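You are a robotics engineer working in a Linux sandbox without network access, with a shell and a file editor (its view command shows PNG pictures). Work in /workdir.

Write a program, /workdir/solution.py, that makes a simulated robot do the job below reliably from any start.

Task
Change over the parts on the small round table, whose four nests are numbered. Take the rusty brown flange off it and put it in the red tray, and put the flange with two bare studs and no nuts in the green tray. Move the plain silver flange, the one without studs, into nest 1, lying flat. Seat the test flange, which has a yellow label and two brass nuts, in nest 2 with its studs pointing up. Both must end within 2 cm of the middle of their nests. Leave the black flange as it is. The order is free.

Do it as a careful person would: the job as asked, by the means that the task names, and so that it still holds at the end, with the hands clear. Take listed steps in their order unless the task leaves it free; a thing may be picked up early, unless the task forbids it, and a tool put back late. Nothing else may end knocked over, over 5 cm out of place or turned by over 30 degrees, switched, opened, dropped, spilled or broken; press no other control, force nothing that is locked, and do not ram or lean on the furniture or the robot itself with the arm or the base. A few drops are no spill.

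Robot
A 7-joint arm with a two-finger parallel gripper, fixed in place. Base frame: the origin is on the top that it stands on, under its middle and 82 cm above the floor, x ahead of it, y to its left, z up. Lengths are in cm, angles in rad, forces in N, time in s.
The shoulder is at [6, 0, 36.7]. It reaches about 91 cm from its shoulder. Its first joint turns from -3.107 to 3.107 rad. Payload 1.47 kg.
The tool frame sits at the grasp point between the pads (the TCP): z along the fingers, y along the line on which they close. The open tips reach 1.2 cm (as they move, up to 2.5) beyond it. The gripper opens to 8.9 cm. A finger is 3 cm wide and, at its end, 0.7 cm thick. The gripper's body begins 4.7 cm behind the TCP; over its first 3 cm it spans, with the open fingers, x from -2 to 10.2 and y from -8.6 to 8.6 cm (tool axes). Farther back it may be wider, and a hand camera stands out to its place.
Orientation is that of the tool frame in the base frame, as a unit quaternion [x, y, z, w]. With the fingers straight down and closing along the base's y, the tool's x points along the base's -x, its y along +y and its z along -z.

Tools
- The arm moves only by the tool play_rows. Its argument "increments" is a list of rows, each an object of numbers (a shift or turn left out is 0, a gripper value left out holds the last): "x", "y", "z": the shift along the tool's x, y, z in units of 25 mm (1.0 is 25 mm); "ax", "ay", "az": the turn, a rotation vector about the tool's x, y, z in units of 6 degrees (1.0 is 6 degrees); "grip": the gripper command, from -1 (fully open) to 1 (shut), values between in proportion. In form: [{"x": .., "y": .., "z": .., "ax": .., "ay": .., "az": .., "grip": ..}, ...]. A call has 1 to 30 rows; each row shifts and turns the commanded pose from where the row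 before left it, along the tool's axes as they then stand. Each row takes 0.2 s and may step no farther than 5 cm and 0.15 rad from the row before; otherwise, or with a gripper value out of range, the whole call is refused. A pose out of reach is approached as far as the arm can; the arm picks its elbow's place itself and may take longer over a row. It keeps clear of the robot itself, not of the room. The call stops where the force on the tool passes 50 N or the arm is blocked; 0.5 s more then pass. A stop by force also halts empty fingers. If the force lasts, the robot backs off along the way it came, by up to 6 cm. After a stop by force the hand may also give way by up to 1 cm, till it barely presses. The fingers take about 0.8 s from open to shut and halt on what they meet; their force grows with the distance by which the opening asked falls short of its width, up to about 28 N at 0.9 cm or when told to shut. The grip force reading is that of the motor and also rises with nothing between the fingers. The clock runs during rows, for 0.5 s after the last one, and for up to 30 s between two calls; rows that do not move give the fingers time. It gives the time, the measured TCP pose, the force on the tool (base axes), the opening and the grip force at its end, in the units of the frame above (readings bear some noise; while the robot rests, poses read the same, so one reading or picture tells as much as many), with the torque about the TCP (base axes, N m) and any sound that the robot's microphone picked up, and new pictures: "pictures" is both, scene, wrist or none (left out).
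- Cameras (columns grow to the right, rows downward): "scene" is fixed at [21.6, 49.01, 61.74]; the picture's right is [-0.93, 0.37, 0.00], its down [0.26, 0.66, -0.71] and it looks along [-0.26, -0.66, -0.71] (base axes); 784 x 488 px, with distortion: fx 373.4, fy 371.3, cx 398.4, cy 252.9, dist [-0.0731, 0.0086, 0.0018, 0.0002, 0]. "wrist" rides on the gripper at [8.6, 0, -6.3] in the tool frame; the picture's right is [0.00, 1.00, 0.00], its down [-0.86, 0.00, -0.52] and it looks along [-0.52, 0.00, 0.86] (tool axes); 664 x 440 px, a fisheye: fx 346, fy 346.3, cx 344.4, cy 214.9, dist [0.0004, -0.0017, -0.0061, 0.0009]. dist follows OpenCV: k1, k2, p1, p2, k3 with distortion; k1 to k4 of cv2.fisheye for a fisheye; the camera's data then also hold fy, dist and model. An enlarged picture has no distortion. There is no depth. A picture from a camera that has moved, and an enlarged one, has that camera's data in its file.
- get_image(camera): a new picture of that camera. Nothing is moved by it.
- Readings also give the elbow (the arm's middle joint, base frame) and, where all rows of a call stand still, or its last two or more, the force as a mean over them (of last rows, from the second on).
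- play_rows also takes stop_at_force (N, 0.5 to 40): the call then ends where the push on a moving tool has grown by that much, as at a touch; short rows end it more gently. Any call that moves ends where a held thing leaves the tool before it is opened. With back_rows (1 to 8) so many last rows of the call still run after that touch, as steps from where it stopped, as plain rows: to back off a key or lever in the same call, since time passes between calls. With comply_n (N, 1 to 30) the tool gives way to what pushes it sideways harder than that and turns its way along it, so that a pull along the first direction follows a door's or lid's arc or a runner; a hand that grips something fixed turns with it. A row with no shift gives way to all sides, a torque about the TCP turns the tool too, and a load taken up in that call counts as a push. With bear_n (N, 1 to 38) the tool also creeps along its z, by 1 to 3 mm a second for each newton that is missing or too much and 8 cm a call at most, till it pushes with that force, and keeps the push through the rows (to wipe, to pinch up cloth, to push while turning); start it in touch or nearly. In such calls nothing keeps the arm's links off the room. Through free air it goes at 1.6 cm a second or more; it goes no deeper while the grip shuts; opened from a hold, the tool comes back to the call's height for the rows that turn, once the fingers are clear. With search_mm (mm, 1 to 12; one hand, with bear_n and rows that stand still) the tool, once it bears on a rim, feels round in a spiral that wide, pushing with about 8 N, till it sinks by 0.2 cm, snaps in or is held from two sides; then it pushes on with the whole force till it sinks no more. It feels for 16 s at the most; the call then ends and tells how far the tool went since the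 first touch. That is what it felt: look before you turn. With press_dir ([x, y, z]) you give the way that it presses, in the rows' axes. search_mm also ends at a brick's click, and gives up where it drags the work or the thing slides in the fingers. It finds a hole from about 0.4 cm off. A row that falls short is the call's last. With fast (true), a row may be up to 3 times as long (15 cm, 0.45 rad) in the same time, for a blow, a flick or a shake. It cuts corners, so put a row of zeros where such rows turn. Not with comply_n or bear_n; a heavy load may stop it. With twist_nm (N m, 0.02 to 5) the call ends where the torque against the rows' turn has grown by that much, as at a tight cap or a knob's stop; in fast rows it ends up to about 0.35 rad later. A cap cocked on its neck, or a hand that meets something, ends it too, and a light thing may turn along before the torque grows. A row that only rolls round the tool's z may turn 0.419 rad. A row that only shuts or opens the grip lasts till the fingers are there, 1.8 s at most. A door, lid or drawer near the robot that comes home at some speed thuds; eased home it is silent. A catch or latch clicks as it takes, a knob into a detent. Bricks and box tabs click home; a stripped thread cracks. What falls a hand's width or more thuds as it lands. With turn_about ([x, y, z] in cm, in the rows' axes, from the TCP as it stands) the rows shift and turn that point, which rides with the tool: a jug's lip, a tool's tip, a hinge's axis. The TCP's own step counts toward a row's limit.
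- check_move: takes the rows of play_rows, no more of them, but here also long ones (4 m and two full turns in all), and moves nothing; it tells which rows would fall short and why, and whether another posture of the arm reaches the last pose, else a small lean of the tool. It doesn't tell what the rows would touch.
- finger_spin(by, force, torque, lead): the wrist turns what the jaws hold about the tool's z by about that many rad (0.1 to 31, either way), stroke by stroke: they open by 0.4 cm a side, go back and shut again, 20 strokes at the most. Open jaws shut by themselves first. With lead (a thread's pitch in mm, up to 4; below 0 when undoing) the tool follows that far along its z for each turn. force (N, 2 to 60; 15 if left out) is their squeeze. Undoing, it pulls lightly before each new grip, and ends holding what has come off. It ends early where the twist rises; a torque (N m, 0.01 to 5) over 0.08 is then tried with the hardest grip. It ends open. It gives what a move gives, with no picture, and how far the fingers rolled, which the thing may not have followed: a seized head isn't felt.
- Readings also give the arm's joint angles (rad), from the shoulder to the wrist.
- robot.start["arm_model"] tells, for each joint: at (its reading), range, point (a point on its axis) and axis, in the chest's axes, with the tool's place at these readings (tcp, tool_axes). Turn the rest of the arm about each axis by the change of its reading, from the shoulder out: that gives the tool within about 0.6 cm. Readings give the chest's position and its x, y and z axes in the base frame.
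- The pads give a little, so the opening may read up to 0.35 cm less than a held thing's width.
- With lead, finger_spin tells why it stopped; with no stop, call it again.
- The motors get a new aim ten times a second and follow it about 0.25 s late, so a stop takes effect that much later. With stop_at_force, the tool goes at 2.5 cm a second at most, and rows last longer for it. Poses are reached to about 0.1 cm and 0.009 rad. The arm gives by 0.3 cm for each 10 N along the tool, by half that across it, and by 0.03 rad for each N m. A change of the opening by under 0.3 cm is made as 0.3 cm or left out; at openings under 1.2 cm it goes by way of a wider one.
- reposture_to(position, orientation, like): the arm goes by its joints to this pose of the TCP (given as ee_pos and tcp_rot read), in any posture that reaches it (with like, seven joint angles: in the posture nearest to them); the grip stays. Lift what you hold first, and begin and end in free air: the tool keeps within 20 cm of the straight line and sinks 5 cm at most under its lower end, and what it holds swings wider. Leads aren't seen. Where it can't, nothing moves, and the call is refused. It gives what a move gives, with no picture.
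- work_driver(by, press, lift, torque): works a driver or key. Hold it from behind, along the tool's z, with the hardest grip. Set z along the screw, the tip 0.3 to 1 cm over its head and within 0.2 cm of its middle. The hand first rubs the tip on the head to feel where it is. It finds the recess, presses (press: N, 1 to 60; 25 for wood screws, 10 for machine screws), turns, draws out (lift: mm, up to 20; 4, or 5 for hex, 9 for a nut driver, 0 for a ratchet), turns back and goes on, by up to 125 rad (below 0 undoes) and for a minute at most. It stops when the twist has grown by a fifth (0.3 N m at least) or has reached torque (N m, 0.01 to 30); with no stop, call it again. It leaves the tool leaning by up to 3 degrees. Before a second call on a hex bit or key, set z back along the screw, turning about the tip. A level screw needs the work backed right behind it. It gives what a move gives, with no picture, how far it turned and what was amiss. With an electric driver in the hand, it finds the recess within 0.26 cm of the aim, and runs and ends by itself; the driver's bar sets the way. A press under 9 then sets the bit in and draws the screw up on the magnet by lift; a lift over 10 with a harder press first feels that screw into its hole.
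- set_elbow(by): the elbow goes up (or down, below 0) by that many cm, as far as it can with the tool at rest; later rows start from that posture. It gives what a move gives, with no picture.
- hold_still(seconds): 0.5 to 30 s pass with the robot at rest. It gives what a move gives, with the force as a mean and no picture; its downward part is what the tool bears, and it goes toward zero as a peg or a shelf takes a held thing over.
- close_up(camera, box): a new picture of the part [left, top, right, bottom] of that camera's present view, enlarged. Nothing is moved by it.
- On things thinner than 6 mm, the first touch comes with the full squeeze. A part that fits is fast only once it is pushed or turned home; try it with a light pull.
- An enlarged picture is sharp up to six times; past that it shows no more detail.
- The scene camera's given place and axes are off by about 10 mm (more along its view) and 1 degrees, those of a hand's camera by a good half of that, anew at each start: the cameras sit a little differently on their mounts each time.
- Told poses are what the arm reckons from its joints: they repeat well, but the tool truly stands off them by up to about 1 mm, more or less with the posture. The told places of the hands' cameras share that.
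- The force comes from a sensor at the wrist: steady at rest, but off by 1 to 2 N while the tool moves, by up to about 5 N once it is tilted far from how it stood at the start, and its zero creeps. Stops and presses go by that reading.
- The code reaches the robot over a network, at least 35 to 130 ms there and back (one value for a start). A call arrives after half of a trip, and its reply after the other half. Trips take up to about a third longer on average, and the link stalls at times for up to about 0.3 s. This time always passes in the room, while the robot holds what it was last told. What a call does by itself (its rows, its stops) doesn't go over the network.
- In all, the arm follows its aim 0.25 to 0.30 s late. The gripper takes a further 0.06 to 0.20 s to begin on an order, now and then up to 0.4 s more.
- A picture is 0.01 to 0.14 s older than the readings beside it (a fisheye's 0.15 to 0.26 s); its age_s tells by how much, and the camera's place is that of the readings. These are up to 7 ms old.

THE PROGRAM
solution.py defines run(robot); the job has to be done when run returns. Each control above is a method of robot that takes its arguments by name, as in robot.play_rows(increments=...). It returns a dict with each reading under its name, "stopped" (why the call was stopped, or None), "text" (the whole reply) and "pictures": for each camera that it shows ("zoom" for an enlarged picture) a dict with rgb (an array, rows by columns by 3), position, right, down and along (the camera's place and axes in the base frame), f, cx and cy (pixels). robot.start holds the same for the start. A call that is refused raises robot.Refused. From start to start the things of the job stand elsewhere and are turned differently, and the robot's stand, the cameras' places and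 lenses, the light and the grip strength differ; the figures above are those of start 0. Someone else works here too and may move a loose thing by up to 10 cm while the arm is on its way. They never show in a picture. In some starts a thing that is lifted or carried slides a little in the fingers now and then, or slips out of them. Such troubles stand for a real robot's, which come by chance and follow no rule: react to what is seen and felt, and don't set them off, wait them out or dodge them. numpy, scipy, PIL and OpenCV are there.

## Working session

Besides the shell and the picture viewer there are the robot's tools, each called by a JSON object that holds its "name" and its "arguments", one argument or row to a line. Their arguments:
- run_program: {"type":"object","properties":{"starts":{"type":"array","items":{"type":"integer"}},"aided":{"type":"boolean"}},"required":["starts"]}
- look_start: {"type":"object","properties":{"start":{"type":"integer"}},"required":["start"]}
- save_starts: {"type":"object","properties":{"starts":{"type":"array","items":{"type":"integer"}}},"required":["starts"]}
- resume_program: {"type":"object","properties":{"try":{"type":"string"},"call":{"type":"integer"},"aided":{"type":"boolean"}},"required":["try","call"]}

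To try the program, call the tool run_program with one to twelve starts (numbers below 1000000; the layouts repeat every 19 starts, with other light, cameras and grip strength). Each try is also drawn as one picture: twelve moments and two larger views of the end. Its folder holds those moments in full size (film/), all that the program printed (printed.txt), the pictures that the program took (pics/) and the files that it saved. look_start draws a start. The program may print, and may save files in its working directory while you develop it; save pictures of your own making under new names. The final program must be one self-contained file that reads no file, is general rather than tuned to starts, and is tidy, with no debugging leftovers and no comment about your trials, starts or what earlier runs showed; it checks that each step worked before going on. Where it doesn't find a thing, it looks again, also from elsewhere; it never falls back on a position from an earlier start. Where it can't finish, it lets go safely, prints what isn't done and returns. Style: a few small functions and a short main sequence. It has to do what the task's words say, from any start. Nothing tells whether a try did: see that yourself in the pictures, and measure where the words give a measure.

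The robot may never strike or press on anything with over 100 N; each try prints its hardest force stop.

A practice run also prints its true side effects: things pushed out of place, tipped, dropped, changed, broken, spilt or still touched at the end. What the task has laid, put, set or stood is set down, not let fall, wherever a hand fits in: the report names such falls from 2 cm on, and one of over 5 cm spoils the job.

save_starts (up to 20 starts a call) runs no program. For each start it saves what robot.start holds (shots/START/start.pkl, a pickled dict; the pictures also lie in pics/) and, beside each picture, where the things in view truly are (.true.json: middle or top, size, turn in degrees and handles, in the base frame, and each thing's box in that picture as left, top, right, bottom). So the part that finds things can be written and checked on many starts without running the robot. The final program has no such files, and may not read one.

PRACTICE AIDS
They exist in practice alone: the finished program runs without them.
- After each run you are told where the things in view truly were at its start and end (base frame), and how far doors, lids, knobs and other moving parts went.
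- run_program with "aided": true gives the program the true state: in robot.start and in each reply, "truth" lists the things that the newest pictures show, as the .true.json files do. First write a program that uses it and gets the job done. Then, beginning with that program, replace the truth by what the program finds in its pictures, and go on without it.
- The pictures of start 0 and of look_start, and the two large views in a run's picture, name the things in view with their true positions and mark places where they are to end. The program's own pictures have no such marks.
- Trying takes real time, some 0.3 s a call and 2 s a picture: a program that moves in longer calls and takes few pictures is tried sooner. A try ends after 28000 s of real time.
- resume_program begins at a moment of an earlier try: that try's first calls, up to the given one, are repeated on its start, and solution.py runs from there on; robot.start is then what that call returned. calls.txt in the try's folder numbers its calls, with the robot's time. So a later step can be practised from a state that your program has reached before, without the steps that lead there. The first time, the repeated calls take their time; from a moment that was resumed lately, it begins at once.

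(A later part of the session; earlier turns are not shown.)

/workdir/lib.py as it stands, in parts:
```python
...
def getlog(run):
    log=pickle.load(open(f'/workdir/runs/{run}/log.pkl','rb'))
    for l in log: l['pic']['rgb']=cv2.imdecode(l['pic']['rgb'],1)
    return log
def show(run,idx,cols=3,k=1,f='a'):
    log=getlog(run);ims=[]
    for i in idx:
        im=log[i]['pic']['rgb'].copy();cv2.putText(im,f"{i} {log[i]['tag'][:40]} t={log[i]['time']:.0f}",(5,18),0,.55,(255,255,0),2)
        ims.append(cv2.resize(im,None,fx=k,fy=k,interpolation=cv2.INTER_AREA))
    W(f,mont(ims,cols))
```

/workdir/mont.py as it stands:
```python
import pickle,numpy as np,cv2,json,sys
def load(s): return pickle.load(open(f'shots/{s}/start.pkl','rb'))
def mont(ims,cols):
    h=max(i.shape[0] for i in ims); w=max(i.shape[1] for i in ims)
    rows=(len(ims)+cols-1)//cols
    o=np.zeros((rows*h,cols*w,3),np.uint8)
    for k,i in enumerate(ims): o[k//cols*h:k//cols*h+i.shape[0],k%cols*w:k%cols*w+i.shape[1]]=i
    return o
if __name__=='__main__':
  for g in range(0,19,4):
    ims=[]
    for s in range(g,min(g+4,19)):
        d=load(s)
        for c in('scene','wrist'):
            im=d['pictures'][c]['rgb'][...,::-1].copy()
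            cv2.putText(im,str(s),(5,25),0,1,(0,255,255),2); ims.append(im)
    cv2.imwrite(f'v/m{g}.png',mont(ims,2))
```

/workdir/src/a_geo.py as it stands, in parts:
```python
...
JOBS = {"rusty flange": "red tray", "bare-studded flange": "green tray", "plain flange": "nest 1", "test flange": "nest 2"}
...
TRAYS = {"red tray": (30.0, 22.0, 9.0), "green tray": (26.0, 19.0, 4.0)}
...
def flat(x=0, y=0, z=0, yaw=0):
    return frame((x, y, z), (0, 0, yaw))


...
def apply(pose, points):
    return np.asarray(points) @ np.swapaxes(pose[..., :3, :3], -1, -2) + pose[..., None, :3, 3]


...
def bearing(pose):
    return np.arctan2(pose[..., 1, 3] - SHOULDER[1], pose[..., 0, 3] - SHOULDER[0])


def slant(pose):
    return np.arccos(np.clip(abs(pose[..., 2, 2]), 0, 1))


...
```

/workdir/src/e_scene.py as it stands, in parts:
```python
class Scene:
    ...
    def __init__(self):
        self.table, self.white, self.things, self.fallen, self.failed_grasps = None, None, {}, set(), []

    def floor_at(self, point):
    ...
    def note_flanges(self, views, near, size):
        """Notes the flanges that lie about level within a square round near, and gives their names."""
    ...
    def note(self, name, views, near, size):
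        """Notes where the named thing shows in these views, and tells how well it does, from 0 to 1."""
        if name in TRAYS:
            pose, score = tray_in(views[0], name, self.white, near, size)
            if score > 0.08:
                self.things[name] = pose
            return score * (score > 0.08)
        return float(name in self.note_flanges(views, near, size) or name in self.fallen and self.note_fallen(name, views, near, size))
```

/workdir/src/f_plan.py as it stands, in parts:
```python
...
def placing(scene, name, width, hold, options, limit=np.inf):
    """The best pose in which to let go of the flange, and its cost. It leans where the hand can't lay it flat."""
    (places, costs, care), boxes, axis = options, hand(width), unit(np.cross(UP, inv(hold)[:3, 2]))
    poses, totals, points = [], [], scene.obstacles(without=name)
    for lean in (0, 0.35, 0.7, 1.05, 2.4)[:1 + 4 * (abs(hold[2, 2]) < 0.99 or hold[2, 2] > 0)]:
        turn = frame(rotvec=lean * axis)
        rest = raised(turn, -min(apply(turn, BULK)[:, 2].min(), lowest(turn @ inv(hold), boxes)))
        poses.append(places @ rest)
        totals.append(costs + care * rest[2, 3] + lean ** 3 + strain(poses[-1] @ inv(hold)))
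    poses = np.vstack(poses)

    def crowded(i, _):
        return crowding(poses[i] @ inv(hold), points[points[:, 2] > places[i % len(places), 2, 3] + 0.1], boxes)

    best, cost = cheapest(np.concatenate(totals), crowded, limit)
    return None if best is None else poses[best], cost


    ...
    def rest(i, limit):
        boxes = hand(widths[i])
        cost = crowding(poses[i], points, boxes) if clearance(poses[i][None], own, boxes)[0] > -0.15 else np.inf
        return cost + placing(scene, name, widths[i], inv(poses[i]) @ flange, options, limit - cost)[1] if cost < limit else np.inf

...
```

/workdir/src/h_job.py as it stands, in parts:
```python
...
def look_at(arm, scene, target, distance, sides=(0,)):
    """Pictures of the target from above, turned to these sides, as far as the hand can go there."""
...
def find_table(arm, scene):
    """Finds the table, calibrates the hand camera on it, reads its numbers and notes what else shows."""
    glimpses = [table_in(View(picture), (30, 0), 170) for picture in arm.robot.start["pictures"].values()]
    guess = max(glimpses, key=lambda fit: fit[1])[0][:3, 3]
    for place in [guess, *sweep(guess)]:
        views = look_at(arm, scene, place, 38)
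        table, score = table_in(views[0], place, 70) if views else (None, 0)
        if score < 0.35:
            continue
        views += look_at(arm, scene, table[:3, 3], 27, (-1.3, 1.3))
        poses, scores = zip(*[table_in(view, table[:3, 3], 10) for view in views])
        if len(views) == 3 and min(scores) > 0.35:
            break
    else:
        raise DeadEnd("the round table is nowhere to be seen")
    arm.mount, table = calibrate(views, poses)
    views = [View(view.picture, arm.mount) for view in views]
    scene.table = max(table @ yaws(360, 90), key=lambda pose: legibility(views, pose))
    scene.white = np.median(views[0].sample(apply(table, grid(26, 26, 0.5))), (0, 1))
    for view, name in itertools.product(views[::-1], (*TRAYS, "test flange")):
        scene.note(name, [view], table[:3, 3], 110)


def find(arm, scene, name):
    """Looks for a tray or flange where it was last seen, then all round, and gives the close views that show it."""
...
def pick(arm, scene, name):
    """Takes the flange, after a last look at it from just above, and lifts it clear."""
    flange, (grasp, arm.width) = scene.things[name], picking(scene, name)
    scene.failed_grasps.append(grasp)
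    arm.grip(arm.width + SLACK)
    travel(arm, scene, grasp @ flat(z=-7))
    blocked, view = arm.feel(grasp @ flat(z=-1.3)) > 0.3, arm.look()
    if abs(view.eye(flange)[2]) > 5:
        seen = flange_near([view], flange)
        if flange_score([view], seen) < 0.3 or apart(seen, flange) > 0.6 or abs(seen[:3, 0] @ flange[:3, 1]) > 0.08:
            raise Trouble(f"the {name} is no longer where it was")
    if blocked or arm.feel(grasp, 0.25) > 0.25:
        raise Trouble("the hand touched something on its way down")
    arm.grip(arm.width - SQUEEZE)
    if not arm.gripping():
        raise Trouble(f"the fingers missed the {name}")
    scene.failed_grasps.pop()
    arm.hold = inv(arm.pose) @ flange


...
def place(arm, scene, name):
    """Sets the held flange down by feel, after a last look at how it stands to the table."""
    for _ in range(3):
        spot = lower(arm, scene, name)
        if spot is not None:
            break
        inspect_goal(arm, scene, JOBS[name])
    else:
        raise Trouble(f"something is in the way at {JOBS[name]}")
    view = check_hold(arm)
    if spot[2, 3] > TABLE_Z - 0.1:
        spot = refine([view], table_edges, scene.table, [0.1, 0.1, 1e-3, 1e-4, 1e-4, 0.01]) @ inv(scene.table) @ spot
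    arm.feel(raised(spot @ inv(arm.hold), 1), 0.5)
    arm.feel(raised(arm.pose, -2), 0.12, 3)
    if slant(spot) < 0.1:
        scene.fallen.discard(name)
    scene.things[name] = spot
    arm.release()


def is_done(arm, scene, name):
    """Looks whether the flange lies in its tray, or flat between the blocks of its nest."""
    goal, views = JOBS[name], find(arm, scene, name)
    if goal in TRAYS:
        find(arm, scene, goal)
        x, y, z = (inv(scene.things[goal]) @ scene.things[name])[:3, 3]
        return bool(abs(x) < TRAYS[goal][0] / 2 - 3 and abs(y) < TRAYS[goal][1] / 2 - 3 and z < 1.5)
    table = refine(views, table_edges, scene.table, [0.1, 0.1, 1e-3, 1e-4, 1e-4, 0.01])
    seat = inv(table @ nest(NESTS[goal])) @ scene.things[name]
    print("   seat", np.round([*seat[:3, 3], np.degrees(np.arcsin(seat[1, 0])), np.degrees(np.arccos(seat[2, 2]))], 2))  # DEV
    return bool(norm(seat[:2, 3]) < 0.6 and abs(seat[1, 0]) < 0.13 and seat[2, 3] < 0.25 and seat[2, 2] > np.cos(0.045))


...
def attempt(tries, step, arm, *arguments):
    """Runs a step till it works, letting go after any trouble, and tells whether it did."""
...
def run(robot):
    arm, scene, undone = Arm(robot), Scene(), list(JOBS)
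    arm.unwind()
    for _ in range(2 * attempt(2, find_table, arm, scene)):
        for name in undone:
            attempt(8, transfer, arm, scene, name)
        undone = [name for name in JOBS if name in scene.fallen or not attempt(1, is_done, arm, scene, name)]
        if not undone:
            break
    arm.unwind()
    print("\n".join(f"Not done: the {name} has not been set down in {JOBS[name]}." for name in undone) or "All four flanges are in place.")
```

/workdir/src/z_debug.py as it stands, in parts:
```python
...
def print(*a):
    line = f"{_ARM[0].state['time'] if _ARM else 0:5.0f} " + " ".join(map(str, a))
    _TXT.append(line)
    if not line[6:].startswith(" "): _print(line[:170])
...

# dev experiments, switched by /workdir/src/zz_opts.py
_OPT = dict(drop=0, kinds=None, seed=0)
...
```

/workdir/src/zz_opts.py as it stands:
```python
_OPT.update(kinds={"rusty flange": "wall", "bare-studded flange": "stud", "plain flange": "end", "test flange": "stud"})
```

{"name": "run_program", "arguments": {
  "starts": [3,10],
  "aided": true
}}

```text
start 3: the program ran to its end; ended at 475 s after 223 calls; force stops 0; side effects: none; picture: runs/008_start3/film.png
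truly, at the start (base frame, cm): rusty flange middle [28.4, 19.0, 7.4], turned -18.0 degrees; red scrap tray top [7.1, -30.6, 0.3], turned -162.0 degrees; zinc-plated flange middle [38.1, 32.6, 7.1], turned 180.0 degrees; round table nest one top [28.7, 17.5, 6.8], turned -90.0 degrees; bare studded flange middle [42.0, 3.9, 8.7], turned -77.0 degrees; green tray top [23.9, 39.9, 0.3], turned -82.0 degrees; studded test flange middle [0.1, 41.2, 1.7], turned -90.0 degrees; round table nest two top [41.5, 4.7, 6.8], turned 0.0 degrees; blackened flange middle [54.3, 17.5, 7.1], turned 90.0 degrees; green tray middle [23.9, 39.9, 2.0], turned -82.0 degrees; small round table middle [41.5, 17.5, 6.2], turned to -0.0 degrees (shut 0.0, open 360.0); grey tray middle [50.0, 54.0, 2.0], turned -90.0 degrees
truly, at the end (base frame, cm): rusty flange middle [8.7, -30.2, 0.7], turned 149.0 degrees; red scrap tray top [7.1, -30.6, 0.3], turned -162.0 degrees; zinc-plated flange middle [28.7, 17.6, 7.1], turned -90.0 degrees; round table nest one top [28.7, 17.5, 6.8], turned -90.0 degrees; bare studded flange middle [23.8, 42.2, 2.1], turned 1.0 degrees; green tray top [23.9, 39.9, 0.3], turned -82.0 degrees; studded test flange middle [41.4, 4.8, 8.5], turned 180.0 degrees; round table nest two top [41.5, 4.7, 6.8], turned 0.0 degrees; blackened flange middle [54.3, 17.5, 7.1], turned 90.0 degrees; brass nut middle [46.0, 4.7, 7.8], turned 180.0 degrees; brass nut middle [36.8, 4.8, 7.8], turned 180.0 degrees; small round table middle [41.5, 17.5, 6.2], turned to -0.0 degrees (shut 0.0, open 360.0); round table power switch middle [23.1, -4.8, 5.2], turned to 0.0 degrees (shut 0.0, open 90.0)
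truly, parts that move: small round table turns from 0 (shut) to 360 (open) degrees: -0 at the start, -0 to -0 on the way, -0 at the end; round table power switch turns from 0 (shut) to 90 (open) degrees: 0 at the start, 0 to 0 on the way, 0 at the end; round table index button slides from 0 (shut) to 4 (open) mm: -0 at the start, -0 to -0 on the way, -0 at the end; scale pan slides from 0 (shut) to 8 (open) mm: -0 at the start, -0 to -0 on the way, -0 at the end; scale power button slides from 0 (shut) to 4 (open) mm: -0 at the start, -0 to -0 on the way, -0 at the end; scale tare button slides from 0 (shut) to 4 (open) mm: -0 at the start, -0 to -0 on the way, -0 at the end
  475 All four flanges are in place.

start 10: the program ran to its end; ended at 452 s after 186 calls; force stops 0; side effects: none; picture: runs/008_start10/film.png
truly, at the start (base frame, cm): rusty flange middle [31.5, -2.0, 7.5], turned -52.0 degrees; red scrap tray top [4.3, -50.2, 0.3], turned 50.0 degrees; zinc-plated flange middle [44.8, 12.3, 7.1], turned -180.0 degrees; round table nest one top [28.7, -2.5, 6.8], turned -90.0 degrees; bare studded flange middle [41.2, -15.3, 8.5], turned 0.0 degrees; green tray top [25.6, 34.7, 0.3], turned -101.0 degrees; studded test flange middle [-4.6, 39.8, 1.7], turned -90.0 degrees; round table nest two top [41.5, -15.3, 6.8], turned 0.0 degrees; blackened flange middle [54.3, -2.5, 7.1], turned 90.0 degrees; small round table middle [41.5, -2.5, 6.2], turned to -0.0 degrees (shut 0.0, open 360.0); round table power switch middle [23.1, -24.8, 5.2], turned to 0.0 degrees (shut 0.0, open 90.0); round table index button middle [23.1, -30.9, 4.5], slid to -0.0 (shut 0.0, open 0.4); scale pan middle [54.2, -40.0, 4.9], slid to -0.0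 (shut 0.0, open 0.8); scale power button middle [43.6, -42.2, 4.1], slid to -0.0 (shut 0.0, open 0.4); counting scale middle [50.7, -40.0, 1.8], turned -90.0 degrees; scale tare button middle [43.6, -46.8, 4.1], slid to -0.0 (shut 0.0, open 0.4)
truly, at the end (base frame, cm): rusty flange middle [6.7, -47.5, 0.7], turned -90.0 degrees; red scrap tray top [4.3, -50.2, 0.3], turned 50.0 degrees; zinc-plated flange middle [28.8, -2.5, 7.1], turned -90.0 degrees; round table nest one top [28.7, -2.5, 6.8], turned -90.0 degrees; bare studded flange middle [25.4, 32.8, 2.1], turned 90.0 degrees; green tray top [25.6, 34.7, 0.3], turned -101.0 degrees; studded test flange middle [41.4, -15.3, 8.5], turned 179.0 degrees; round table nest two top [41.5, -15.3, 6.8], turned 0.0 degrees; blackened flange middle [54.3, -2.5, 7.1], turned 90.0 degrees; brass nut middle [46.0, -15.3, 7.8], turned 179.0 degrees; brass nut middle [36.8, -15.2, 7.8], turned 179.0 degrees; small round table middle [41.5, -2.5, 6.2], turned to 0.0 degrees (shut 0.0, open 360.0); round table power switch middle [23.1, -24.8, 5.2], turned to 0.0 degrees (shut 0.0, open 90.0); round table index button middle [23.1, -30.9, 4.5], slid to -0.0 (shut 0.0, open 0.4); scale pan middle [54.2, -40.0, 4.9], slid to -0.0 (shut 0.0, open 0.8)
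truly, parts that move: small round table turns from 0 (shut) to 360 (open) degrees: -0 at the start, -0 to -0 on the way, 0 at the end; round table power switch turns from 0 (shut) to 90 (open) degrees: 0 at the start, 0 to 0 on the way, 0 at the end; round table index button slides from 0 (shut) to 4 (open) mm: -0 at the start, -0 to -0 on the way, -0 at the end; scale pan slides from 0 (shut) to 8 (open) mm: -0 at the start, -0 to -0 on the way, -0 at the end; scale power button slides from 0 (shut) to 4 (open) mm: -0 at the start, -0 to -0 on the way, -0 at the end; scale tare button slides from 0 (shut) to 4 (open) mm: -0 at the start, -0 to -0 on the way, -0 at the end; gauge plunger slides from 0 (shut) to 70 (open) mm: 0 at the start, 0 to 0 on the way, 0 at the end
   57 Trouble: the rusty flange is no longer where it was
  452 All four flanges are in place.
```

```bash
cd /workdir && cat > lg.sh <<'E'
#!/bin/bash
# condensed log
grep -v "pic \| > \(find\|check_hold\|is_done\|lift\|let_go\|place\|pick\)" /workdir/runs/$1/log.txt | sed 's/np.float64//g; s/array//g; s/  */ /g' | cut -c1-${2:-130}
E
chmod +x lg.sh; ./lg.sh 008_start3; cat > t14.py <<'E'
from lib import *
import sys
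# true hold vs estimated hold
for run in sys.argv[1:]:
  for i,l in enumerate(getlog(run)):
    if l['hold'] is not None and l['truth']:
        f=l['pose']@l['hold']
        t=min([t for t in l['truth'] if 'flange' in t['name']],key=lambda t:norm(np.array(t['centre'])-f[:3,3]))
        c=apply(f,[[0,0,t['size'][2]/2]])[0]
        print(i,t['name'][:8],'true-est(before fit)',(np.array(t['centre'])-c).round(2),'tilt true',t['tilt'],'est',np.degrees(slant(f)).round(1))
E
python t14.py 008_start3
```

```text
 19 find_table ([41.34, 17.54, 6.8, -179.2, 0.0], ([-0.47, 0.17, 0.01]), {'red tray': [0.21, -25.4, -0.0, 51.46, 0.0], 'bare-studd
 32 find [6.8, -30.68, 0.0, 18.73, 0.0]
 44 find [28.21, 19.1, 7.05, 163.01, 4.76]
 44 grasp cost -0.9 ((3.8), (-1.4), ([31.8, 19.4, 9.3, 58.5, 0. , 0.3]))
 59 check_hold ([-0.18, -3.43, 2.28, -61.99, 3.01], 3.72, [-0.1, -0.2, -2.0])
 67 check_hold ([-0.13, -3.22, 2.3, -62.41, 2.91], 3.72, [0.1, -0.1, -1.9])
 72 check_hold ([-0.18, -3.18, 2.32, -62.16, 3.01], 3.67, [0.2, -0.1, -1.9])
 76 felt short 0.93 [5.45, -30.22, 2.93] [0.2, -0.3, -2.2]
 90 find [8.59, -30.22, 0.35, 149.68, 0.48]
 94 find [6.76, -30.53, 0.0, 18.61, 0.0]
 94 is_done True
 103 find [23.76, 40.02, 0.0, 99.2, 0.0]
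 150 find [41.96, 3.93, 6.95, 104.96, 3.83]
 150 grasp cost -0.8 ((0.8), (-0.9), ([ 43. , -0.4, 11.3, -14.4, 0. , 1.1]))
 167 felt short 0.14 [43.07, -0.45, 12.72] [0.3, -0.2, -2.6]
 167 check_hold ([-1.99, -4.14, 4.4, -115.33, 4.46], 0.92, [0.3, -0.2, -2.6])
 172 check_hold ([-1.58, -4.47, 4.58, -110.53, 5.65], 0.92, [0.3, -0.1, -2.5])
 175 check_hold ([-1.64, -4.42, 4.58, -110.18, 5.8], 0.92, [0.4, 0.1, -2.5])
 179 felt short 0.76 [28.34, 42.36, 4.58] [0.2, -0.2, -2.5]
 194 find [23.54, 42.21, 0.29, 1.33, 0.53]
 198 find [23.77, 40.0, 0.0, 99.16, 0.0]
 198 is_done True
 210 find [37.9, 32.67, 6.74, 0.66, 0.82]
 210 grasp cost 2.2 ((7.1), (1.0), ([ 38.3, 32.9, 8.8, -18.8, 0. , -0.4]))
 225 check_hold ([-0.62, -0.11, 1.9, 26.08, 1.13], 7.15, [0.0, 0.1, -2.0])
 230 check_hold ([-0.49, -0.1, 1.9, 25.58, 1.91], 7.15, [0.4, -0.1, -2.1])
 232 check_hold ([-0.54, -0.1, 1.94, 25.87, 1.58], 7.15, [0.2, -0.1, -1.9])
 237 felt short 0.73 [28.55, 18.01, 9.13] [0.4, -0.2, -2.1]
 251 find [28.54, 17.59, 6.74, 91.03, 0.35]
 251 seat [-0.04 -0.01 -0.06 -0.25 0.35]
 251 is_done True
 266 find [-0.13, 41.21, -0.02, 90.22, 0.07]
 266 grasp cost -1.1 ((0.8), (-1.0), ([-0.2, 45.8, 4.1, -7.4, -0. , 0. ]))
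 280 felt short 0.16 [-0.19, 45.82, 4.83] [-0.1, -0.4, -2.2]
 281 felt short 0.13 [-0.05, 45.9, 5.57] [0.1, 0.0, -2.1]
 281 check_hold ([-4.67, -0.01, 4.18, -0.14, 0.19], 0.88, [0.1, 0.0, -2.1])
 287 check_hold ([-4.67, -0.01, 4.18, -0.14, 0.19], 0.92, [0.4, 0.0, -1.6])
 290 check_hold ([-4.67, -0.01, 4.18, -0.14, 0.19], 0.92, [0.5, 0.0, -1.4])
 291 felt short 0.13 [46.02, 4.69, 11.95] [-0.1, -0.1, -1.6]
 293 felt short 1.47 [46.03, 4.75, 11.42] [0.4, -0.1, -0.4]
 307 find [41.4, 6.5, 7.07, 159.92, 4.87]
 307 seat [ 0.08 1.7 0.27 20.9 4.87]
 307 is_done False
 319 find [41.42, 6.5, 7.05, 160.14, 4.65]
 319 grasp cost -0.8 ((0.8), (-0.8), ([45.7, 4.6, 11.1, 3.5, 0. , -4.5]))
 335 check_hold ([-3.9, -2.71, 5.02, -144.76, 8.57], 0.88, [0.5, -0.2, -1.4])
 338 check_hold ([-3.9, -2.71, 5.02, -144.76, 8.57], 0.88, [0.0, -0.1, -2.8])
 340 check_hold ([-3.41, -2.8, 5.63, -141.68, 18.8], 0.88, [0.4, -0.1, -2.1])
 344 felt short 1.16 [46.91, 5.63, 11.23] [0.1, 0.3, -2.9]
 359 find [41.74, 5.03, 6.96, 4.14, 2.61]
 359 seat [0.4 0.22 0.16 3.33 2.61]
 359 is_done False
 372 find [41.74, 5.02, 6.96, 3.96, 2.79]
 372 grasp cost -0.9 ((0.8), (-0.9), ([37.1, 4.6, 10.9, 25.6, 0. , -0.7]))
 387 check_hold ([3.56, 2.49, 4.28, 34.51, 5.11], 0.88, [0.2, 0.0, -2.1])
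 389 check_hold ([3.14, 2.47, 4.83, 35.72, 13.11], 0.88, [0.7, 0.4, -2.8])
 392 check_hold ([3.07, 2.44, 4.94, 36.2, 16.65], 0.88, [0.8, 0.3, -2.8])
 396 felt short 1.45 [36.13, 4.55, 10.92] [0.5, 0.1, -1.3]
 410 find [41.24, 4.84, 6.83, 0.64, 0.41]
 410 seat [-0.11 0.04 0.03 -0.18 0.41]
 410 is_done True
 424 find [8.6, -30.23, 0.39, 149.42, 0.35]
 428 find [6.77, -30.58, 0.0, 18.6, 0.0]
 428 is_done True
 444 find [23.54, 42.23, 0.31, 1.35, 0.66]
 448 find [23.78, 40.03, 0.0, 99.17, 0.0]
 448 is_done True
 457 find [28.55, 17.61, 6.77, 91.04, 0.38]
 457 seat [-0.04 -0.02 -0.03 -0.26 0.38]
 457 is_done True
 468 find [41.23, 4.82, 6.85, 0.53, 0.6]
 468 seat [-0.1 0.03 0.05 -0.3 0.6 ]
 468 is_done True
 475 All four flanges are in place.
7 rusty fl true-est(before fit) [ 0.39 -0.02  0.06] tilt true 4 est 4.4
8 rusty fl true-est(before fit) [-0.28 -0.02  0.1 ] tilt true 2 est 0.3
9 rusty fl true-est(before fit) [ 0.01 -0.16  0.07] tilt true 2 est 0.3
25 bare stu true-est(before fit) [ 0.39  0.06 -0.08] tilt true 5 est 3.7
26 bare stu true-est(before fit) [ 0.2   0.56 -0.04] tilt true 3 est 0.2
27 bare stu true-est(before fit) [0.35 0.15 0.18] tilt true 2 est 0.3
35 zinc-pla true-est(before fit) [0.09 0.11 0.07] tilt true 0 est 0.7
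36 zinc-pla true-est(before fit) [0.05 0.16 0.05] tilt true 0 est 0.4
37 zinc-pla true-est(before fit) [ 0.11  0.07 -0.07] tilt true 1 est 0.3
44 studded  true-est(before fit) [ 0.06  0.07 -0.59] tilt true 8 est 0.1
45 studded  true-est(before fit) [ 0.66  1.45 -1.71] tilt true 21 est 0.3
46 studded  true-est(before fit) [ 0.26  1.63 -0.39] tilt true 4 est 0.3
53 studded  true-est(before fit) [ 0.31  0.32 -0.57] tilt true 11 est 4.7
54 studded  true-est(before fit) [ 0.61  0.24 -0.4 ] tilt true 10 est 0.1
55 studded  true-est(before fit) [ 0.57  0.28 -0.32] tilt true 10 est 0.1
62 studded  true-est(before fit) [ 0.11 -0.46 -0.71] tilt true 9 est 3.1
63 studded  true-est(before fit) [ 0.1  -0.1  -0.96] tilt true 13 est 0.3
64 studded  true-est(before fit) [ 0.18  0.06 -0.38] tilt true 7 est 0.4
```

```bash
cd /workdir && sed -n '/ 103 /,/ 150 /p' runs/008_start3/log.txt | cut -c1-100; grep find_table runs/008_start3/log.txt | tail -1 | cut -c1-700;  ./lg.sh 008_start10 | head -30; python -c "
from lib import *
log=getlog('008_start3');white=None
show('008_start3',[14,15,16,17],2)
"
```

```text
  103   pic 13 find<inspect_goal<transfer [26.77, 48.12, 32.06, 66.74, 0.26] elbow [11.6, 9.08, 64.5
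  103     find [23.76, 40.02, 0.0, 99.2, 0.0]
  103 > find ['bare-studded flange']
  107   pic 14 find<transfer [1.05, 41.48, 15.72, 35.75, 0.23] elbow [7.12, 9.29, 64.91] J [1.2, 0.2
  112   pic 15 find<transfer [-1.55, 41.1, 15.72, 161.36, 0.46] elbow [8.5, 9.7, 64.8] J [0.9, 0.2, 
  116   pic 16 find<transfer [-3.24, 38.13, 21.22, -141.21, 0.41] elbow [2.49, 2.39, 66.2] J [0.9, -
  121   pic 17 find<transfer [-0.74, 44.52, 21.23, 98.92, 0.41] elbow [8.0, 8.59, 65.1] J [0.9, 0.2,
  126   pic 18 find<transfer [3.63, 39.12, 21.21, -21.9, 0.23] elbow [3.61, 2.9, 66.21] J [0.8, -0.1
  131   pic 19 find<transfer [5.96, 48.27, 34.78, 90.0, 0.0] elbow [6.7, 6.21, 65.8] J [0.9, 0.0, 0.
  134   pic 20 find<transfer [5.98, 68.94, 36.06, 89.91, 14.86] elbow [11.01, 20.5, 57.7] J [1.2, 0.
  140   pic 21 find<transfer [40.24, 34.28, 34.65, 45.18, 0.32] elbow [10.6, 4.2, 65.78] J [0.5, 0.0
  145   pic 22 find<transfer [43.12, 2.68, 22.62, -56.62, 0.26] elbow [6.21, -0.0, 66.48] J [0.1, -0
  150   pic 23 find<transfer [42.97, 5.34, 22.62, 68.91, 0.23] elbow [6.41, -0.68, 66.51] J [0.3, -0
   19     find_table ([41.34, 17.54, 6.8, -179.2, 0.0], array([-0.47,  0.17,  0.01]), {'red tray': [0.21, -25.4, -0.0, 51.46, 0.0], 'bare-studded flange': [-0.12, 40.58, 0.21, 91.85, 0.76], 'green tray': [23.24, 39.86, -0.0, 99.44, 0.0], 'black flange': [54.17, 17.76, 6.92, 91.04, 4.53], 'plain flange': [37.82, 32.59, 6.94, -0.99, 1.76], 'rusty flange': [28.15, 18.96, 7.01, 162.42, 4.05]})
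 19 find_table ([41.67, -2.5, 6.8, -179.49, 0.0], ([ 0.15, 0.03, -0.33]), {'green tray': [25.29, 34.92, -0.0, 79.4, 0.0], 'red tra
 33 find [4.3, -50.4, 0.0, 50.36, 0.0]
 46 find [31.65, -1.98, 7.14, 128.42, 0.55]
 46 grasp cost -1.3 ((1.8), (-1.5), ([ 29.6, -3.6, 9.4, -42.8, 0. , -0.5]))
 57 Trouble: the rusty flange is no longer where it was
 73 find [4.33, -50.42, 0.0, 50.42, 0.0]
 97 find [37.73, -7.69, 6.95, 146.36, 0.79]
 97 grasp cost -1.3 ((1.8), (-1.4), ([ 36.3, -9.9, 9.4, -15.5, 0. , -0.2]))
 114 check_hold ([-0.04, -2.66, 2.49, 179.07, 2.06], 1.95, [0.1, 0.1, -2.0])
 120 check_hold ([-0.18, -2.73, 2.45, 179.48, 1.94], 1.95, [0.1, 0.3, -1.9])
 125 check_hold ([-0.12, -2.72, 2.44, 180.0, 1.03], 1.95, [-0.1, 0.1, -1.9])
 130 felt short 1.03 [4.18, -47.46, 3.01] [0.0, 0.3, -1.9]
 144 find [6.87, -47.44, 0.36, 90.56, 0.55]
 148 find [4.34, -50.42, 0.0, 50.48, 0.0]
 148 is_done True
 159 find [25.85, 34.75, 0.0, 79.27, 0.0]
 170 find [41.3, -15.24, 6.79, 0.17, 0.46]
 170 grasp cost -1.0 ((0.8), (-1.0), ([ 36.7, -15.2, 10.9, -3.4, 0. , -0.1]))
 185 felt short 0.12 [36.66, -15.26, 11.56] [0.2, 0.1, -1.7]
 186 check_hold ([3.55, -2.59, 4.35, -33.63, 7.43], 0.92, [-1.0, -0.8, -2.2])
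 191 check_hold ([3.34, -2.48, 4.68, -35.5, 12.12], 0.92, [0.2, 0.4, -2.3])
 196 felt short 0.17 [25.23, 27.85, 5.54] [0.2, 0.4, -0.3]
 196 check_hold ([2.65, -2.72, 5.02, -41.12, 18.98], 0.89, [0.2, 0.4, -0.3])
 200 felt short 1.74 [25.18, 27.69, 4.76] [0.4, 0.3, -2.2]
 216 find [25.56, 32.86, 0.34, 91.12, 0.1]
 220 find [25.85, 34.75, 0.0, 79.25, 0.0]
 220 is_done True
 235 find [44.97, 12.36, 6.72, 0.35, 0.58]
 235 grasp cost 2.5 ((7.1), (1.1), ([ 44.5, 12.6, 8.8, -43.8, -0. , 0.6]))
 251 check_hold ([0.41, -0.09, 1.95, -26.28, 1.85], 7.16, [0.2, 0.5, -2.2])
```

View /workdir/v/a.png

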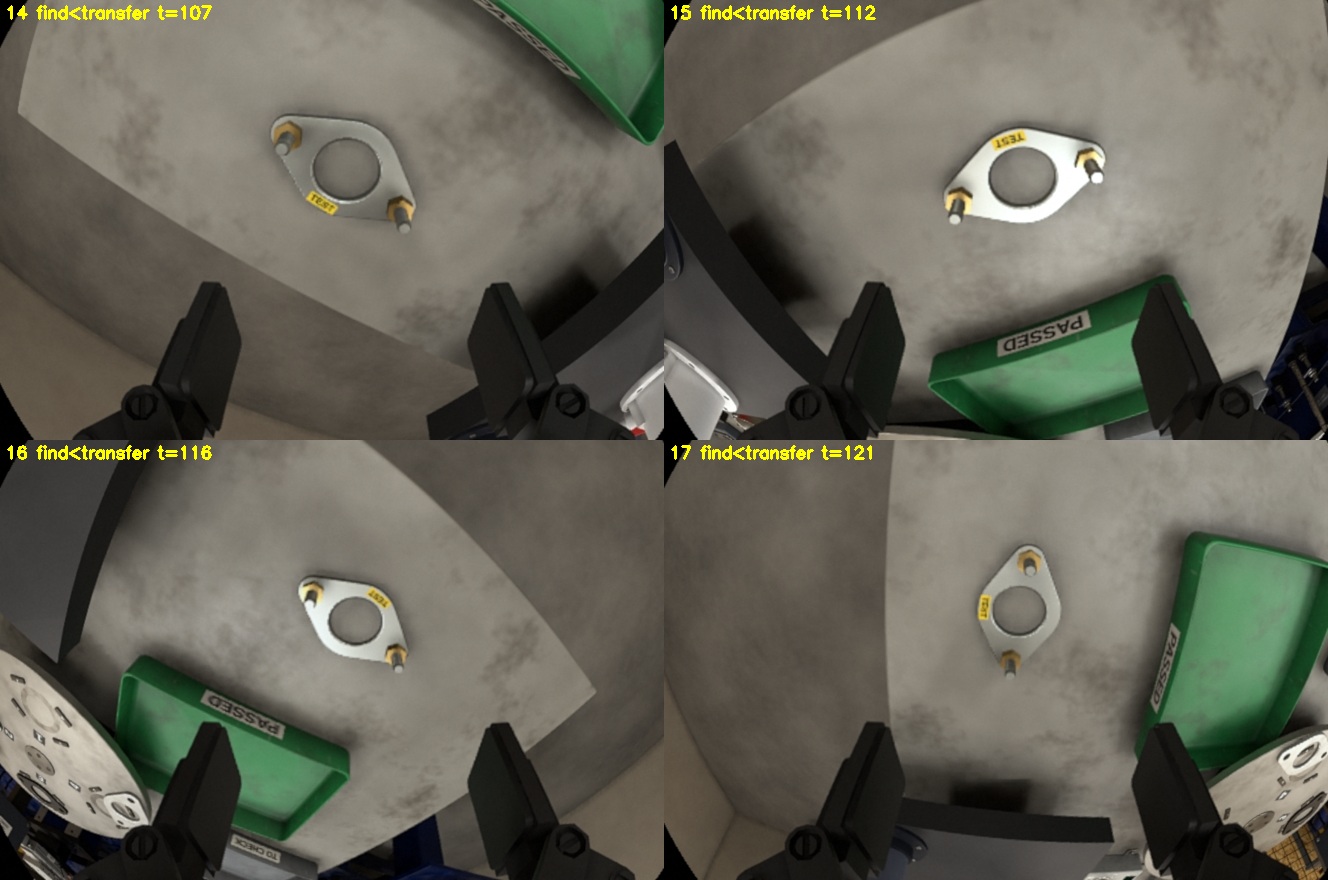

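```bash
cd /workdir && python - <<'E'
def sub(p,*pairs):
    p='/workdir/src/'+p;s=open(p).read()
    for a,b in zip(pairs[::2],pairs[1::2]):
        assert a in s,a
        s=s.replace(a,b)
    open(p,'w').write(s)
import inspect
open('/workdir/ed.py','w').write('''def sub(p,*pairs):
    p='/workdir/src/'+p;s=open(p).read()
    for a,b in zip(pairs[::2],pairs[1::2]):
        assert a in s,a
        s=s.replace(a,b)
    open(p,'w').write(s)
''')
sub('f_plan.py','costs + care * rest[2, 3] + lean ** 3','costs + care * (rest[2, 3] + 2 * (width < 1.5)) + lean ** 3')
sub('e_scene.py','''        self.table, self.white, self.things, self.fallen, self.failed_grasps = None, None, {}, set(), []
''','''        self.table, self.white, self.things = None, None, {}
        self.handled, self.fallen, self.failed_grasps = set(), set(), []
''','name in self.fallen and','name in self.handled and')
sub('h_job.py','''        views += look_at(arm, scene, table[:3, 3], 27, (-1.3, 1.3))
''','''        for side in (-1.3, 1.3):
            views += look_at(arm, scene, table[:3, 3] + flat(yaw=bearing(table))[:3, 0] * 6 * side, 28, [side])
''','''    for view, name in itertools.product(views[::-1], (*TRAYS, "test flange")):
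        scene.note(name, [view], table[:3, 3], 110)
''','''    for view, name in itertools.product(views[::-1], (*TRAYS, "test flange")):
        scene.note(name, [view], table[:3, 3], 110)
    scene.note_flanges(views, table[:3, 3], 40)
''','''    scene.failed_grasps.append(grasp)
''','''    scene.failed_grasps.append(grasp)
    scene.handled.add(name)
''','''    goal, views = JOBS[name], find(arm, scene, name)
''','''    if name in scene.fallen:
        return False
    goal, views = JOBS[name], find(arm, scene, name)
''','if name in scene.fallen or not attempt(1,','if not attempt(1,',
'''    if slant(spot) < 0.1:
        scene.fallen.discard(name)
''','''    (scene.fallen.add if slant(spot) > 0.1 else scene.fallen.discard)(name)
''')
E
echo '_OPT.update(drop=1)' > src/zz_opts.py; ./build.sh
```

```text
1047 solution.py
```

{"name": "run_program", "arguments": {
  "starts": [3,10,1,6],
  "aided": true
}}

```text
start 3: the program ran to its end; ended at 516 s after 231 calls; force stops 0; side effects: none; picture: runs/009_start3/film.png
truly, at the start (base frame, cm): rusty flange middle [28.4, 19.0, 7.4], turned -18.0 degrees; red scrap tray top [7.1, -30.6, 0.3], turned -162.0 degrees; zinc-plated flange middle [38.1, 32.6, 7.1], turned 180.0 degrees; round table nest one top [28.7, 17.5, 6.8], turned -90.0 degrees; bare studded flange middle [42.0, 3.9, 8.7], turned -77.0 degrees; green tray top [23.9, 39.9, 0.3], turned -82.0 degrees; studded test flange middle [0.1, 41.2, 1.7], turned -90.0 degrees; round table nest two top [41.5, 4.7, 6.8], turned 0.0 degrees; blackened flange middle [54.3, 17.5, 7.1], turned 90.0 degrees; green tray middle [23.9, 39.9, 2.0], turned -82.0 degrees; small round table middle [41.5, 17.5, 6.2], turned to -0.0 degrees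 (shut 0.0, open 360.0); grey tray middle [50.0, 54.0, 2.0], turned -90.0 degrees
truly, at the end (base frame, cm): rusty flange middle [3.1, -31.9, 0.7], turned -119.0 degrees; red scrap tray top [7.1, -30.6, 0.3], turned -162.0 degrees; zinc-plated flange middle [28.8, 17.6, 7.1], turned -90.0 degrees; round table nest one top [28.7, 17.5, 6.8], turned -90.0 degrees; bare studded flange middle [22.8, 44.7, 2.1], turned -53.0 degrees; green tray top [24.0, 40.1, 0.3], turned -81.0 degrees; studded test flange middle [41.5, 4.6, 8.5], turned 0.0 degrees; round table nest two top [41.5, 4.7, 6.8], turned 0.0 degrees; blackened flange middle [54.3, 17.5, 7.1], turned 90.0 degrees; brass nut middle [46.1, 4.7, 7.8], turned 0.0 degrees; brass nut middle [36.9, 4.6, 7.8], turned 0.0 degrees; small round table middle [41.5, 17.5, 6.2], turned to 0.0 degrees (shut 0.0, open 360.0); round table power switch middle [23.1, -4.8, 5.2], turned to 0.0 degrees (shut 0.0, open 90.0); scale pan middle [54.2, -20.0, 4.9], slid to -0.0 (shut 0.0, open 0.8)
truly, parts that move: small round table turns from 0 (shut) to 360 (open) degrees: -0 at the start, -0 to -0 on the way, 0 at the end; round table power switch turns from 0 (shut) to 90 (open) degrees: 0 at the start, 0 to 0 on the way, 0 at the end; round table index button slides from 0 (shut) to 4 (open) mm: -0 at the start, -0 to -0 on the way, -0 at the end; scale power button slides from 0 (shut) to 4 (open) mm: -0 at the start, -0 to -0 on the way, -0 at the end; scale pan slides from 0 (shut) to 8 (open) mm: -0 at the start, -0 to -0 on the way, -0 at the end; scale tare button slides from 0 (shut) to 4 (open) mm: -0 at the start, -0 to -0 on the way, -0 at the end
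   69 test drop of rusty flange at [ 27.9 -23.4  15.5]
   69 Trouble: test drop
  186 test drop of bare-studded flange at [31.9 34.  12.4]
  186 Trouble: test drop
  291 test drop of plain flange at [38.6 32.  12.2]
  291 Trouble: test drop
  388 test drop of test flange at [23.6 33.5 12.6]
  388 Trouble: test drop
  516 All four flanges are in place.

start 10: the program ran to its end; ended at 954 s after 384 calls; force stops 0; side effects: none; picture: runs/009_start10/film.png
truly, at the start (base frame, cm): rusty flange middle [31.5, -2.0, 7.5], turned -52.0 degrees; red scrap tray top [4.3, -50.2, 0.3], turned 50.0 degrees; zinc-plated flange middle [44.8, 12.3, 7.1], turned -180.0 degrees; round table nest one top [28.7, -2.5, 6.8], turned -90.0 degrees; bare studded flange middle [41.2, -15.3, 8.5], turned 0.0 degrees; green tray top [25.6, 34.7, 0.3], turned -101.0 degrees; studded test flange middle [-4.6, 39.8, 1.7], turned -90.0 degrees; round table nest two top [41.5, -15.3, 6.8], turned 0.0 degrees; blackened flange middle [54.3, -2.5, 7.1], turned 90.0 degrees; small round table middle [41.5, -2.5, 6.2], turned to -0.0 degrees (shut 0.0, open 360.0); round table power switch middle [23.1, -24.8, 5.2], turned to 0.0 degrees (shut 0.0, open 90.0); round table index button middle [23.1, -30.9, 4.5], slid to -0.0 (shut 0.0, open 0.4); scale pan middle [54.2, -40.0, 4.9], slid to -0.0 (shut 0.0, open 0.8); scale power button middle [43.6, -42.2, 4.1], slid to -0.0 (shut 0.0, open 0.4); counting scale middle [50.7, -40.0, 1.8], turned -90.0 degrees; scale tare button middle [43.6, -46.8, 4.1], slid to -0.0 (shut 0.0, open 0.4)
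truly, at the end (base frame, cm): rusty flange middle [3.0, -52.1, 0.7], turned -119.0 degrees; red scrap tray top [4.3, -50.2, 0.3], turned 50.0 degrees; zinc-plated flange middle [28.8, -2.5, 7.1], turned 90.0 degrees; round table nest one top [28.7, -2.5, 6.8], turned -90.0 degrees; bare studded flange middle [25.7, 34.8, 2.1], turned 59.0 degrees; green tray top [25.6, 34.7, 0.3], turned -101.0 degrees; studded test flange middle [41.6, -15.2, 8.5], turned 179.0 degrees; round table nest two top [41.5, -15.3, 6.8], turned 0.0 degrees; blackened flange middle [54.3, -2.5, 7.1], turned 90.0 degrees; brass nut middle [46.2, -15.3, 7.8], turned 179.0 degrees; brass nut middle [37.0, -15.1, 7.8], turned 179.0 degrees; small round table middle [41.5, -2.5, 6.2], turned to -0.0 degrees (shut 0.0, open 360.0); round table power switch middle [23.1, -24.8, 5.2], turned to 0.0 degrees (shut 0.0, open 90.0); round table index button middle [23.1, -30.9, 4.5], slid to -0.0 (shut 0.0, open 0.4); scale pan middle [54.2, -40.0, 4.9], slid to -0.0 (shut 0.0, open 0.8)
truly, parts that move: small round table turns from 0 (shut) to 360 (open) degrees: -0 at the start, -0 to -0 on the way, -0 at the end; round table power switch turns from 0 (shut) to 90 (open) degrees: 0 at the start, 0 to 0 on the way, 0 at the end; round table index button slides from 0 (shut) to 4 (open) mm: -0 at the start, -0 to -0 on the way, -0 at the end; scale pan slides from 0 (shut) to 8 (open) mm: -0 at the start, -0 to -0 on the way, -0 at the end; scale power button slides from 0 (shut) to 4 (open) mm: -0 at the start, -0 to -0 on the way, -0 at the end; scale tare button slides from 0 (shut) to 4 (open) mm: -0 at the start, -0 to -0 on the way, -0 at the end; gauge plunger slides from 0 (shut) to 70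 (open) mm: 0 at the start, 0 to 0 on the way, 0 at the end
   68 test drop of rusty flange at [ 34.9 -15.5  15.1]
   68 Trouble: test drop
  192 test drop of bare-studded flange at [42.2 15.9 12.6]
  192 Trouble: test drop
  244 ! stopped in row 4: the held thing left the tool; the commanded pose is now the measured one [] [36.97, 19.83, 6.04] [0.3, 0.2, -0.5] [0.592, 0.356, -0.005, 2.517, 
  244 Trouble: the flange slipped out
  408 test drop of plain flange at [43.5 13.2 12.1]
  408 Trouble: test drop
  553 test drop of test flange at [39.6 19.6 12.9]
  553 Trouble: test drop
  589 Trouble: the test flange is no longer where it was
  629 Trouble: the test flange is no longer where it was
  670 ! stopped in row 3: the held thing left the tool; the commanded pose is now the measured one [] [36.67, 20.43, 3.45] [0.1, -0.1, 0.0] [0.567, 0.452, 0.021, 2.482, -
  670 Trouble: the flange slipped out
  709 Trouble: the test flange is no longer where it was
  754 Trouble: the fingers missed the test flange
  953 All four flanges are in place.

start 1: the program ran to its end; ended at 898 s after 356 calls; force stops 0; side effects: none; picture: runs/009_start1/film.png
truly, at the start (base frame, cm): rusty flange middle [28.7, -2.5, 7.1], turned -90.0 degrees; red scrap tray top [1.6, -40.2, 0.3], turned 132.0 degrees; zinc-plated flange middle [41.5, 10.3, 7.1], turned 180.0 degrees; round table nest one top [28.7, -2.5, 6.8], turned -90.0 degrees; bare studded flange middle [44.8, -12.3, 8.5], turned -154.0 degrees; green tray top [22.1, 35.5, 0.3], turned -101.0 degrees; studded test flange middle [-1.0, 38.6, 1.7], turned -90.0 degrees; round table nest two top [41.5, -15.3, 6.8], turned 0.0 degrees; blackened flange middle [54.3, -2.5, 7.1], turned 90.0 degrees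; green tray middle [22.1, 35.5, 2.0], turned -101.0 degrees; grey tray middle [50.0, 34.0, 2.0], turned -90.0 degrees; small round table middle [41.5, -2.5, 6.2], turned to -0.0 degrees (shut 0.0, open 360.0); brass nut middle [-1.0, 34.0, 1.0], turned -90.0 degrees
truly, at the end (base frame, cm): rusty flange middle [4.4, -43.3, 0.7], turned -90.0 degrees; red scrap tray top [1.6, -40.2, 0.3], turned 132.0 degrees; zinc-plated flange middle [28.8, -2.5, 7.1], turned 90.0 degrees; round table nest one top [28.7, -2.5, 6.8], turned -90.0 degrees; bare studded flange middle [20.5, 33.7, 2.1], turned -120.0 degrees; green tray top [21.0, 35.4, 0.3], turned -104.0 degrees; studded test flange middle [41.6, -15.3, 8.5], turned -180.0 degrees; round table nest two top [41.5, -15.3, 6.8], turned 0.0 degrees; blackened flange middle [54.3, -2.5, 7.1], turned 90.0 degrees; brass nut middle [46.2, -15.3, 7.8], turned -180.0 degrees; brass nut middle [37.0, -15.3, 7.8], turned -180.0 degrees; small round table middle [41.5, -2.5, 6.2], turned to 0.0 degrees (shut 0.0, open 360.0); round table power switch middle [23.1, -24.8, 5.2], turned to 1.0 degrees (shut 0.0, open 90.0); round table index button middle [23.1, -30.9, 4.5], slid to -0.0 (shut 0.0, open 0.4); scale pan middle [54.2, -40.0, 4.9], slid to -0.0 (shut 0.0, open 0.8)
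truly, parts that move: small round table turns from 0 (shut) to 360 (open) degrees: -0 at the start, -0 to -0 on the way, 0 at the end; round table power switch turns from 0 (shut) to 90 (open) degrees: 0 at the start, 0 to 1 on the way, 1 at the end; round table index button slides from 0 (shut) to 4 (open) mm: -0 at the start, -0 to -0 on the way, -0 at the end; scale power button slides from 0 (shut) to 4 (open) mm: -0 at the start, -0 to -0 on the way, -0 at the end; scale pan slides from 0 (shut) to 8 (open) mm: -0 at the start, -0 to -0 on the way, -0 at the end; scale tare button slides from 0 (shut) to 4 (open) mm: -0 at the start, -0 to -0 on the way, -0 at the end; gauge plunger slides from 0 (shut) to 70 (open) mm: 0 at the start, 0 to 0 on the way, 0 at the end
   69 test drop of rusty flange at [ 23.4 -31.8  13.8]
   69 Trouble: test drop
  186 test drop of bare-studded flange at [37.9 27.8 18.2]
  186 Trouble: test drop
  238 ! stopped in row 3: the held thing left the tool; the commanded pose is now the measured one [] [34.13, 30.5, 13.12] [0.0, 0.0, -1.0] [0.749, 0.168, 0.136, 2.55, -1
  238 Trouble: the flange slipped out
  284 Trouble: the bare-studded flange is no longer where it was
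  334 ! stopped in row 4: the held thing left the tool; the commanded pose is now the measured one [] [33.33, 23.21, 5.87] [0.6, -0.6, -0.7] [0.92, 0.391, -0.009, 2.508, 
  334 Trouble: the flange slipped out
  378 ! None ['out of reach, approached as far as the arm can: row 12 (row 12: joint 4 at its end (1 is at the shoulder); short by 2.3 cm and 0.0 rad)'] [29.43, 18.3, 28.
  378 Trouble: the arm fell short
  418 ! None ['out of reach, approached as far as the arm can: row 10 (row 10: joint 4 at its end (1 is at the shoulder); short by 0.5 cm and 0.035 rad)'] [27.98, 18.41, 
  418 Trouble: the arm fell short
  466 Trouble: the fingers missed the bare-studded flange
  570 test drop of plain flange at [39.6  8.8 12.3]
  570 Trouble: test drop
  675 test drop of test flange at [24.3 34.3 12.6]
  675 Trouble: test drop
  898 All four flanges are in place.

start 6: the program ran to its end; ended at 1573 s after 504 calls; force stops 14, the hardest at 55 N; side effects: rusty flange tipped; gauge plunger was changed; rusty flange was dropped, not set down; rusty flange was let fall 11 cm into its place; picture: runs/009_start6/film.png
truly, at the start (base frame, cm): rusty flange middle [28.7, 17.5, 7.1], turned -90.0 degrees; red scrap tray top [5.2, -34.0, 0.3], turned -105.0 degrees; zinc-plated flange middle [41.5, 30.3, 7.1], turned 180.0 degrees; round table nest one top [28.7, 17.5, 6.8], turned -90.0 degrees; bare studded flange middle [44.9, 7.6, 8.5], turned 69.0 degrees; green tray top [22.8, 42.3, 0.3], turned 93.0 degrees; studded test flange middle [0.1, 33.0, 1.7], turned -90.0 degrees; round table nest two top [41.5, 4.7, 6.8], turned 0.0 degrees; blackened flange middle [54.3, 17.5, 7.1], turned 90.0 degrees; green tray middle [22.8, 42.3, 2.0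], turned 93.0 degrees; brass nut middle [0.1, 37.6, 1.0], turned -90.0 degrees; brass nut middle [0.1, 28.4, 1.0], turned -90.0 degrees; small round table middle [41.5, 17.5, 6.2], turned to -0.0 degrees (shut 0.0, open 360.0); grey tray middle [50.0, 54.0, 2.0], turned -90.0 degrees
truly, at the end (base frame, cm): rusty flange middle [36.5, -1.8, 0.6], turned 100.0 degrees; red scrap tray top [5.2, -34.0, 0.3], turned -105.0 degrees; zinc-plated flange middle [28.8, 17.6, 7.1], turned -91.0 degrees; round table nest one top [28.7, 17.5, 6.8], turned -90.0 degrees; bare studded flange middle [23.4, 40.5, 2.1], turned 60.0 degrees; green tray top [23.2, 42.2, 0.3], turned 94.0 degrees; studded test flange middle [41.7, 4.8, 8.5], turned 178.0 degrees; round table nest two top [41.5, 4.7, 6.8], turned 0.0 degrees; blackened flange middle [54.6, 17.7, 7.1], turned 90.0 degrees; brass nut middle [46.3, 4.7, 7.8], turned 178.0 degrees; brass nut middle [37.1, 5.0, 7.8], turned 178.0 degrees; small round table middle [41.5, 17.5, 6.2], turned to 0.0 degrees (shut 0.0, open 360.0); round table power switch middle [23.1, -4.8, 5.2], turned to 0.0 degrees (shut 0.0, open 90.0); scale pan middle [54.2, -20.0, 4.9], slid to -0.0 (shut 0.0, open 0.8)
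truly, parts that move: small round table turns from 0 (shut) to 360 (open) degrees: -0 at the start, -0 to -0 on the way, 0 at the end; round table power switch turns from 0 (shut) to 90 (open) degrees: 0 at the start, 0 to 0 on the way, 0 at the end; round table index button slides from 0 (shut) to 4 (open) mm: -0 at the start, -0 to -0 on the way, -0 at the end; scale power button slides from 0 (shut) to 4 (open) mm: -0 at the start, -0 to -0 on the way, -0 at the end; scale pan slides from 0 (shut) to 8 (open) mm: -0 at the start, -0 to -0 on the way, -0 at the end; scale tare button slides from 0 (shut) to 4 (open) mm: -0 at the start, -0 to -0 on the way, -0 at the end; gauge plunger slides from 0 (shut) to 70 (open) mm: 0 at the start, 0 to 20.3 on the way, 20.3 at the end; arbor press ram slides from 0 (shut) to 42 (open) mm: 0 at the start, 0 to 0 on the way, 0 at the end
it at 53 N (the readings are from after the stop); the commanded pose is now the measured one
 1366 ! stopped in row 5: the force on the tool passed its limit at 53 N (the readings are from after the stop); the commanded pose is now the measured one [] [45.21, -46
 1366 Trouble: stopped in row 5: the force on the tool passed its limit at 53 N (the readings are from after the stop); the commanded pose is now the measured one
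 1392 ! stopped in row 5: the force on the tool passed its limit at 54 N (the readings are from after the stop); the commanded pose is now the measured one [] [45.36, -46
 1392 Trouble: stopped in row 5: the force on the tool passed its limit at 54 N (the readings are from after the stop); the commanded pose is now the measured one
 1418 ! stopped in row 5: the force on the tool passed its limit at 53 N (the readings are from after the stop); the commanded pose is now the measured one [] [45.38, -46
 1418 Trouble: stopped in row 5: the force on the tool passed its limit at 53 N (the readings are from after the stop); the commanded pose is now the measured one
 1444 ! stopped in row 5: the force on the tool passed its limit at 55 N (the readings are from after the stop); the commanded pose is now the measured one [] [45.35, -46
 1444 Trouble: stopped in row 5: the force on the tool passed its limit at 55 N (the readings are from after the stop); the commanded pose is now the measured one
 1470 ! stopped in row 5: the force on the tool passed its limit at 54 N (the readings are from after the stop); the commanded pose is now the measured one [] [45.48, -46
 1470 Trouble: stopped in row 5: the force on the tool passed its limit at 54 N (the readings are from after the stop); the commanded pose is now the measured one
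 1495 ! stopped in row 5: the force on the tool passed its limit at 54 N (the readings are from after the stop); the commanded pose is now the measured one [] [45.3, -46.
 1495 Trouble: stopped in row 5: the force on the tool passed its limit at 54 N (the readings are from after the stop); the commanded pose is now the measured one
 1521 ! stopped in row 5: the force on the tool passed its limit at 54 N (the readings are from after the stop); the commanded pose is now the measured one [] [45.44, -46
 1521 Trouble: stopped in row 5: the force on the tool passed its limit at 54 N (the readings are from after the stop); the commanded pose is now the measured one
 1572 Not done: the rusty flange has not been set down in red tray.
```

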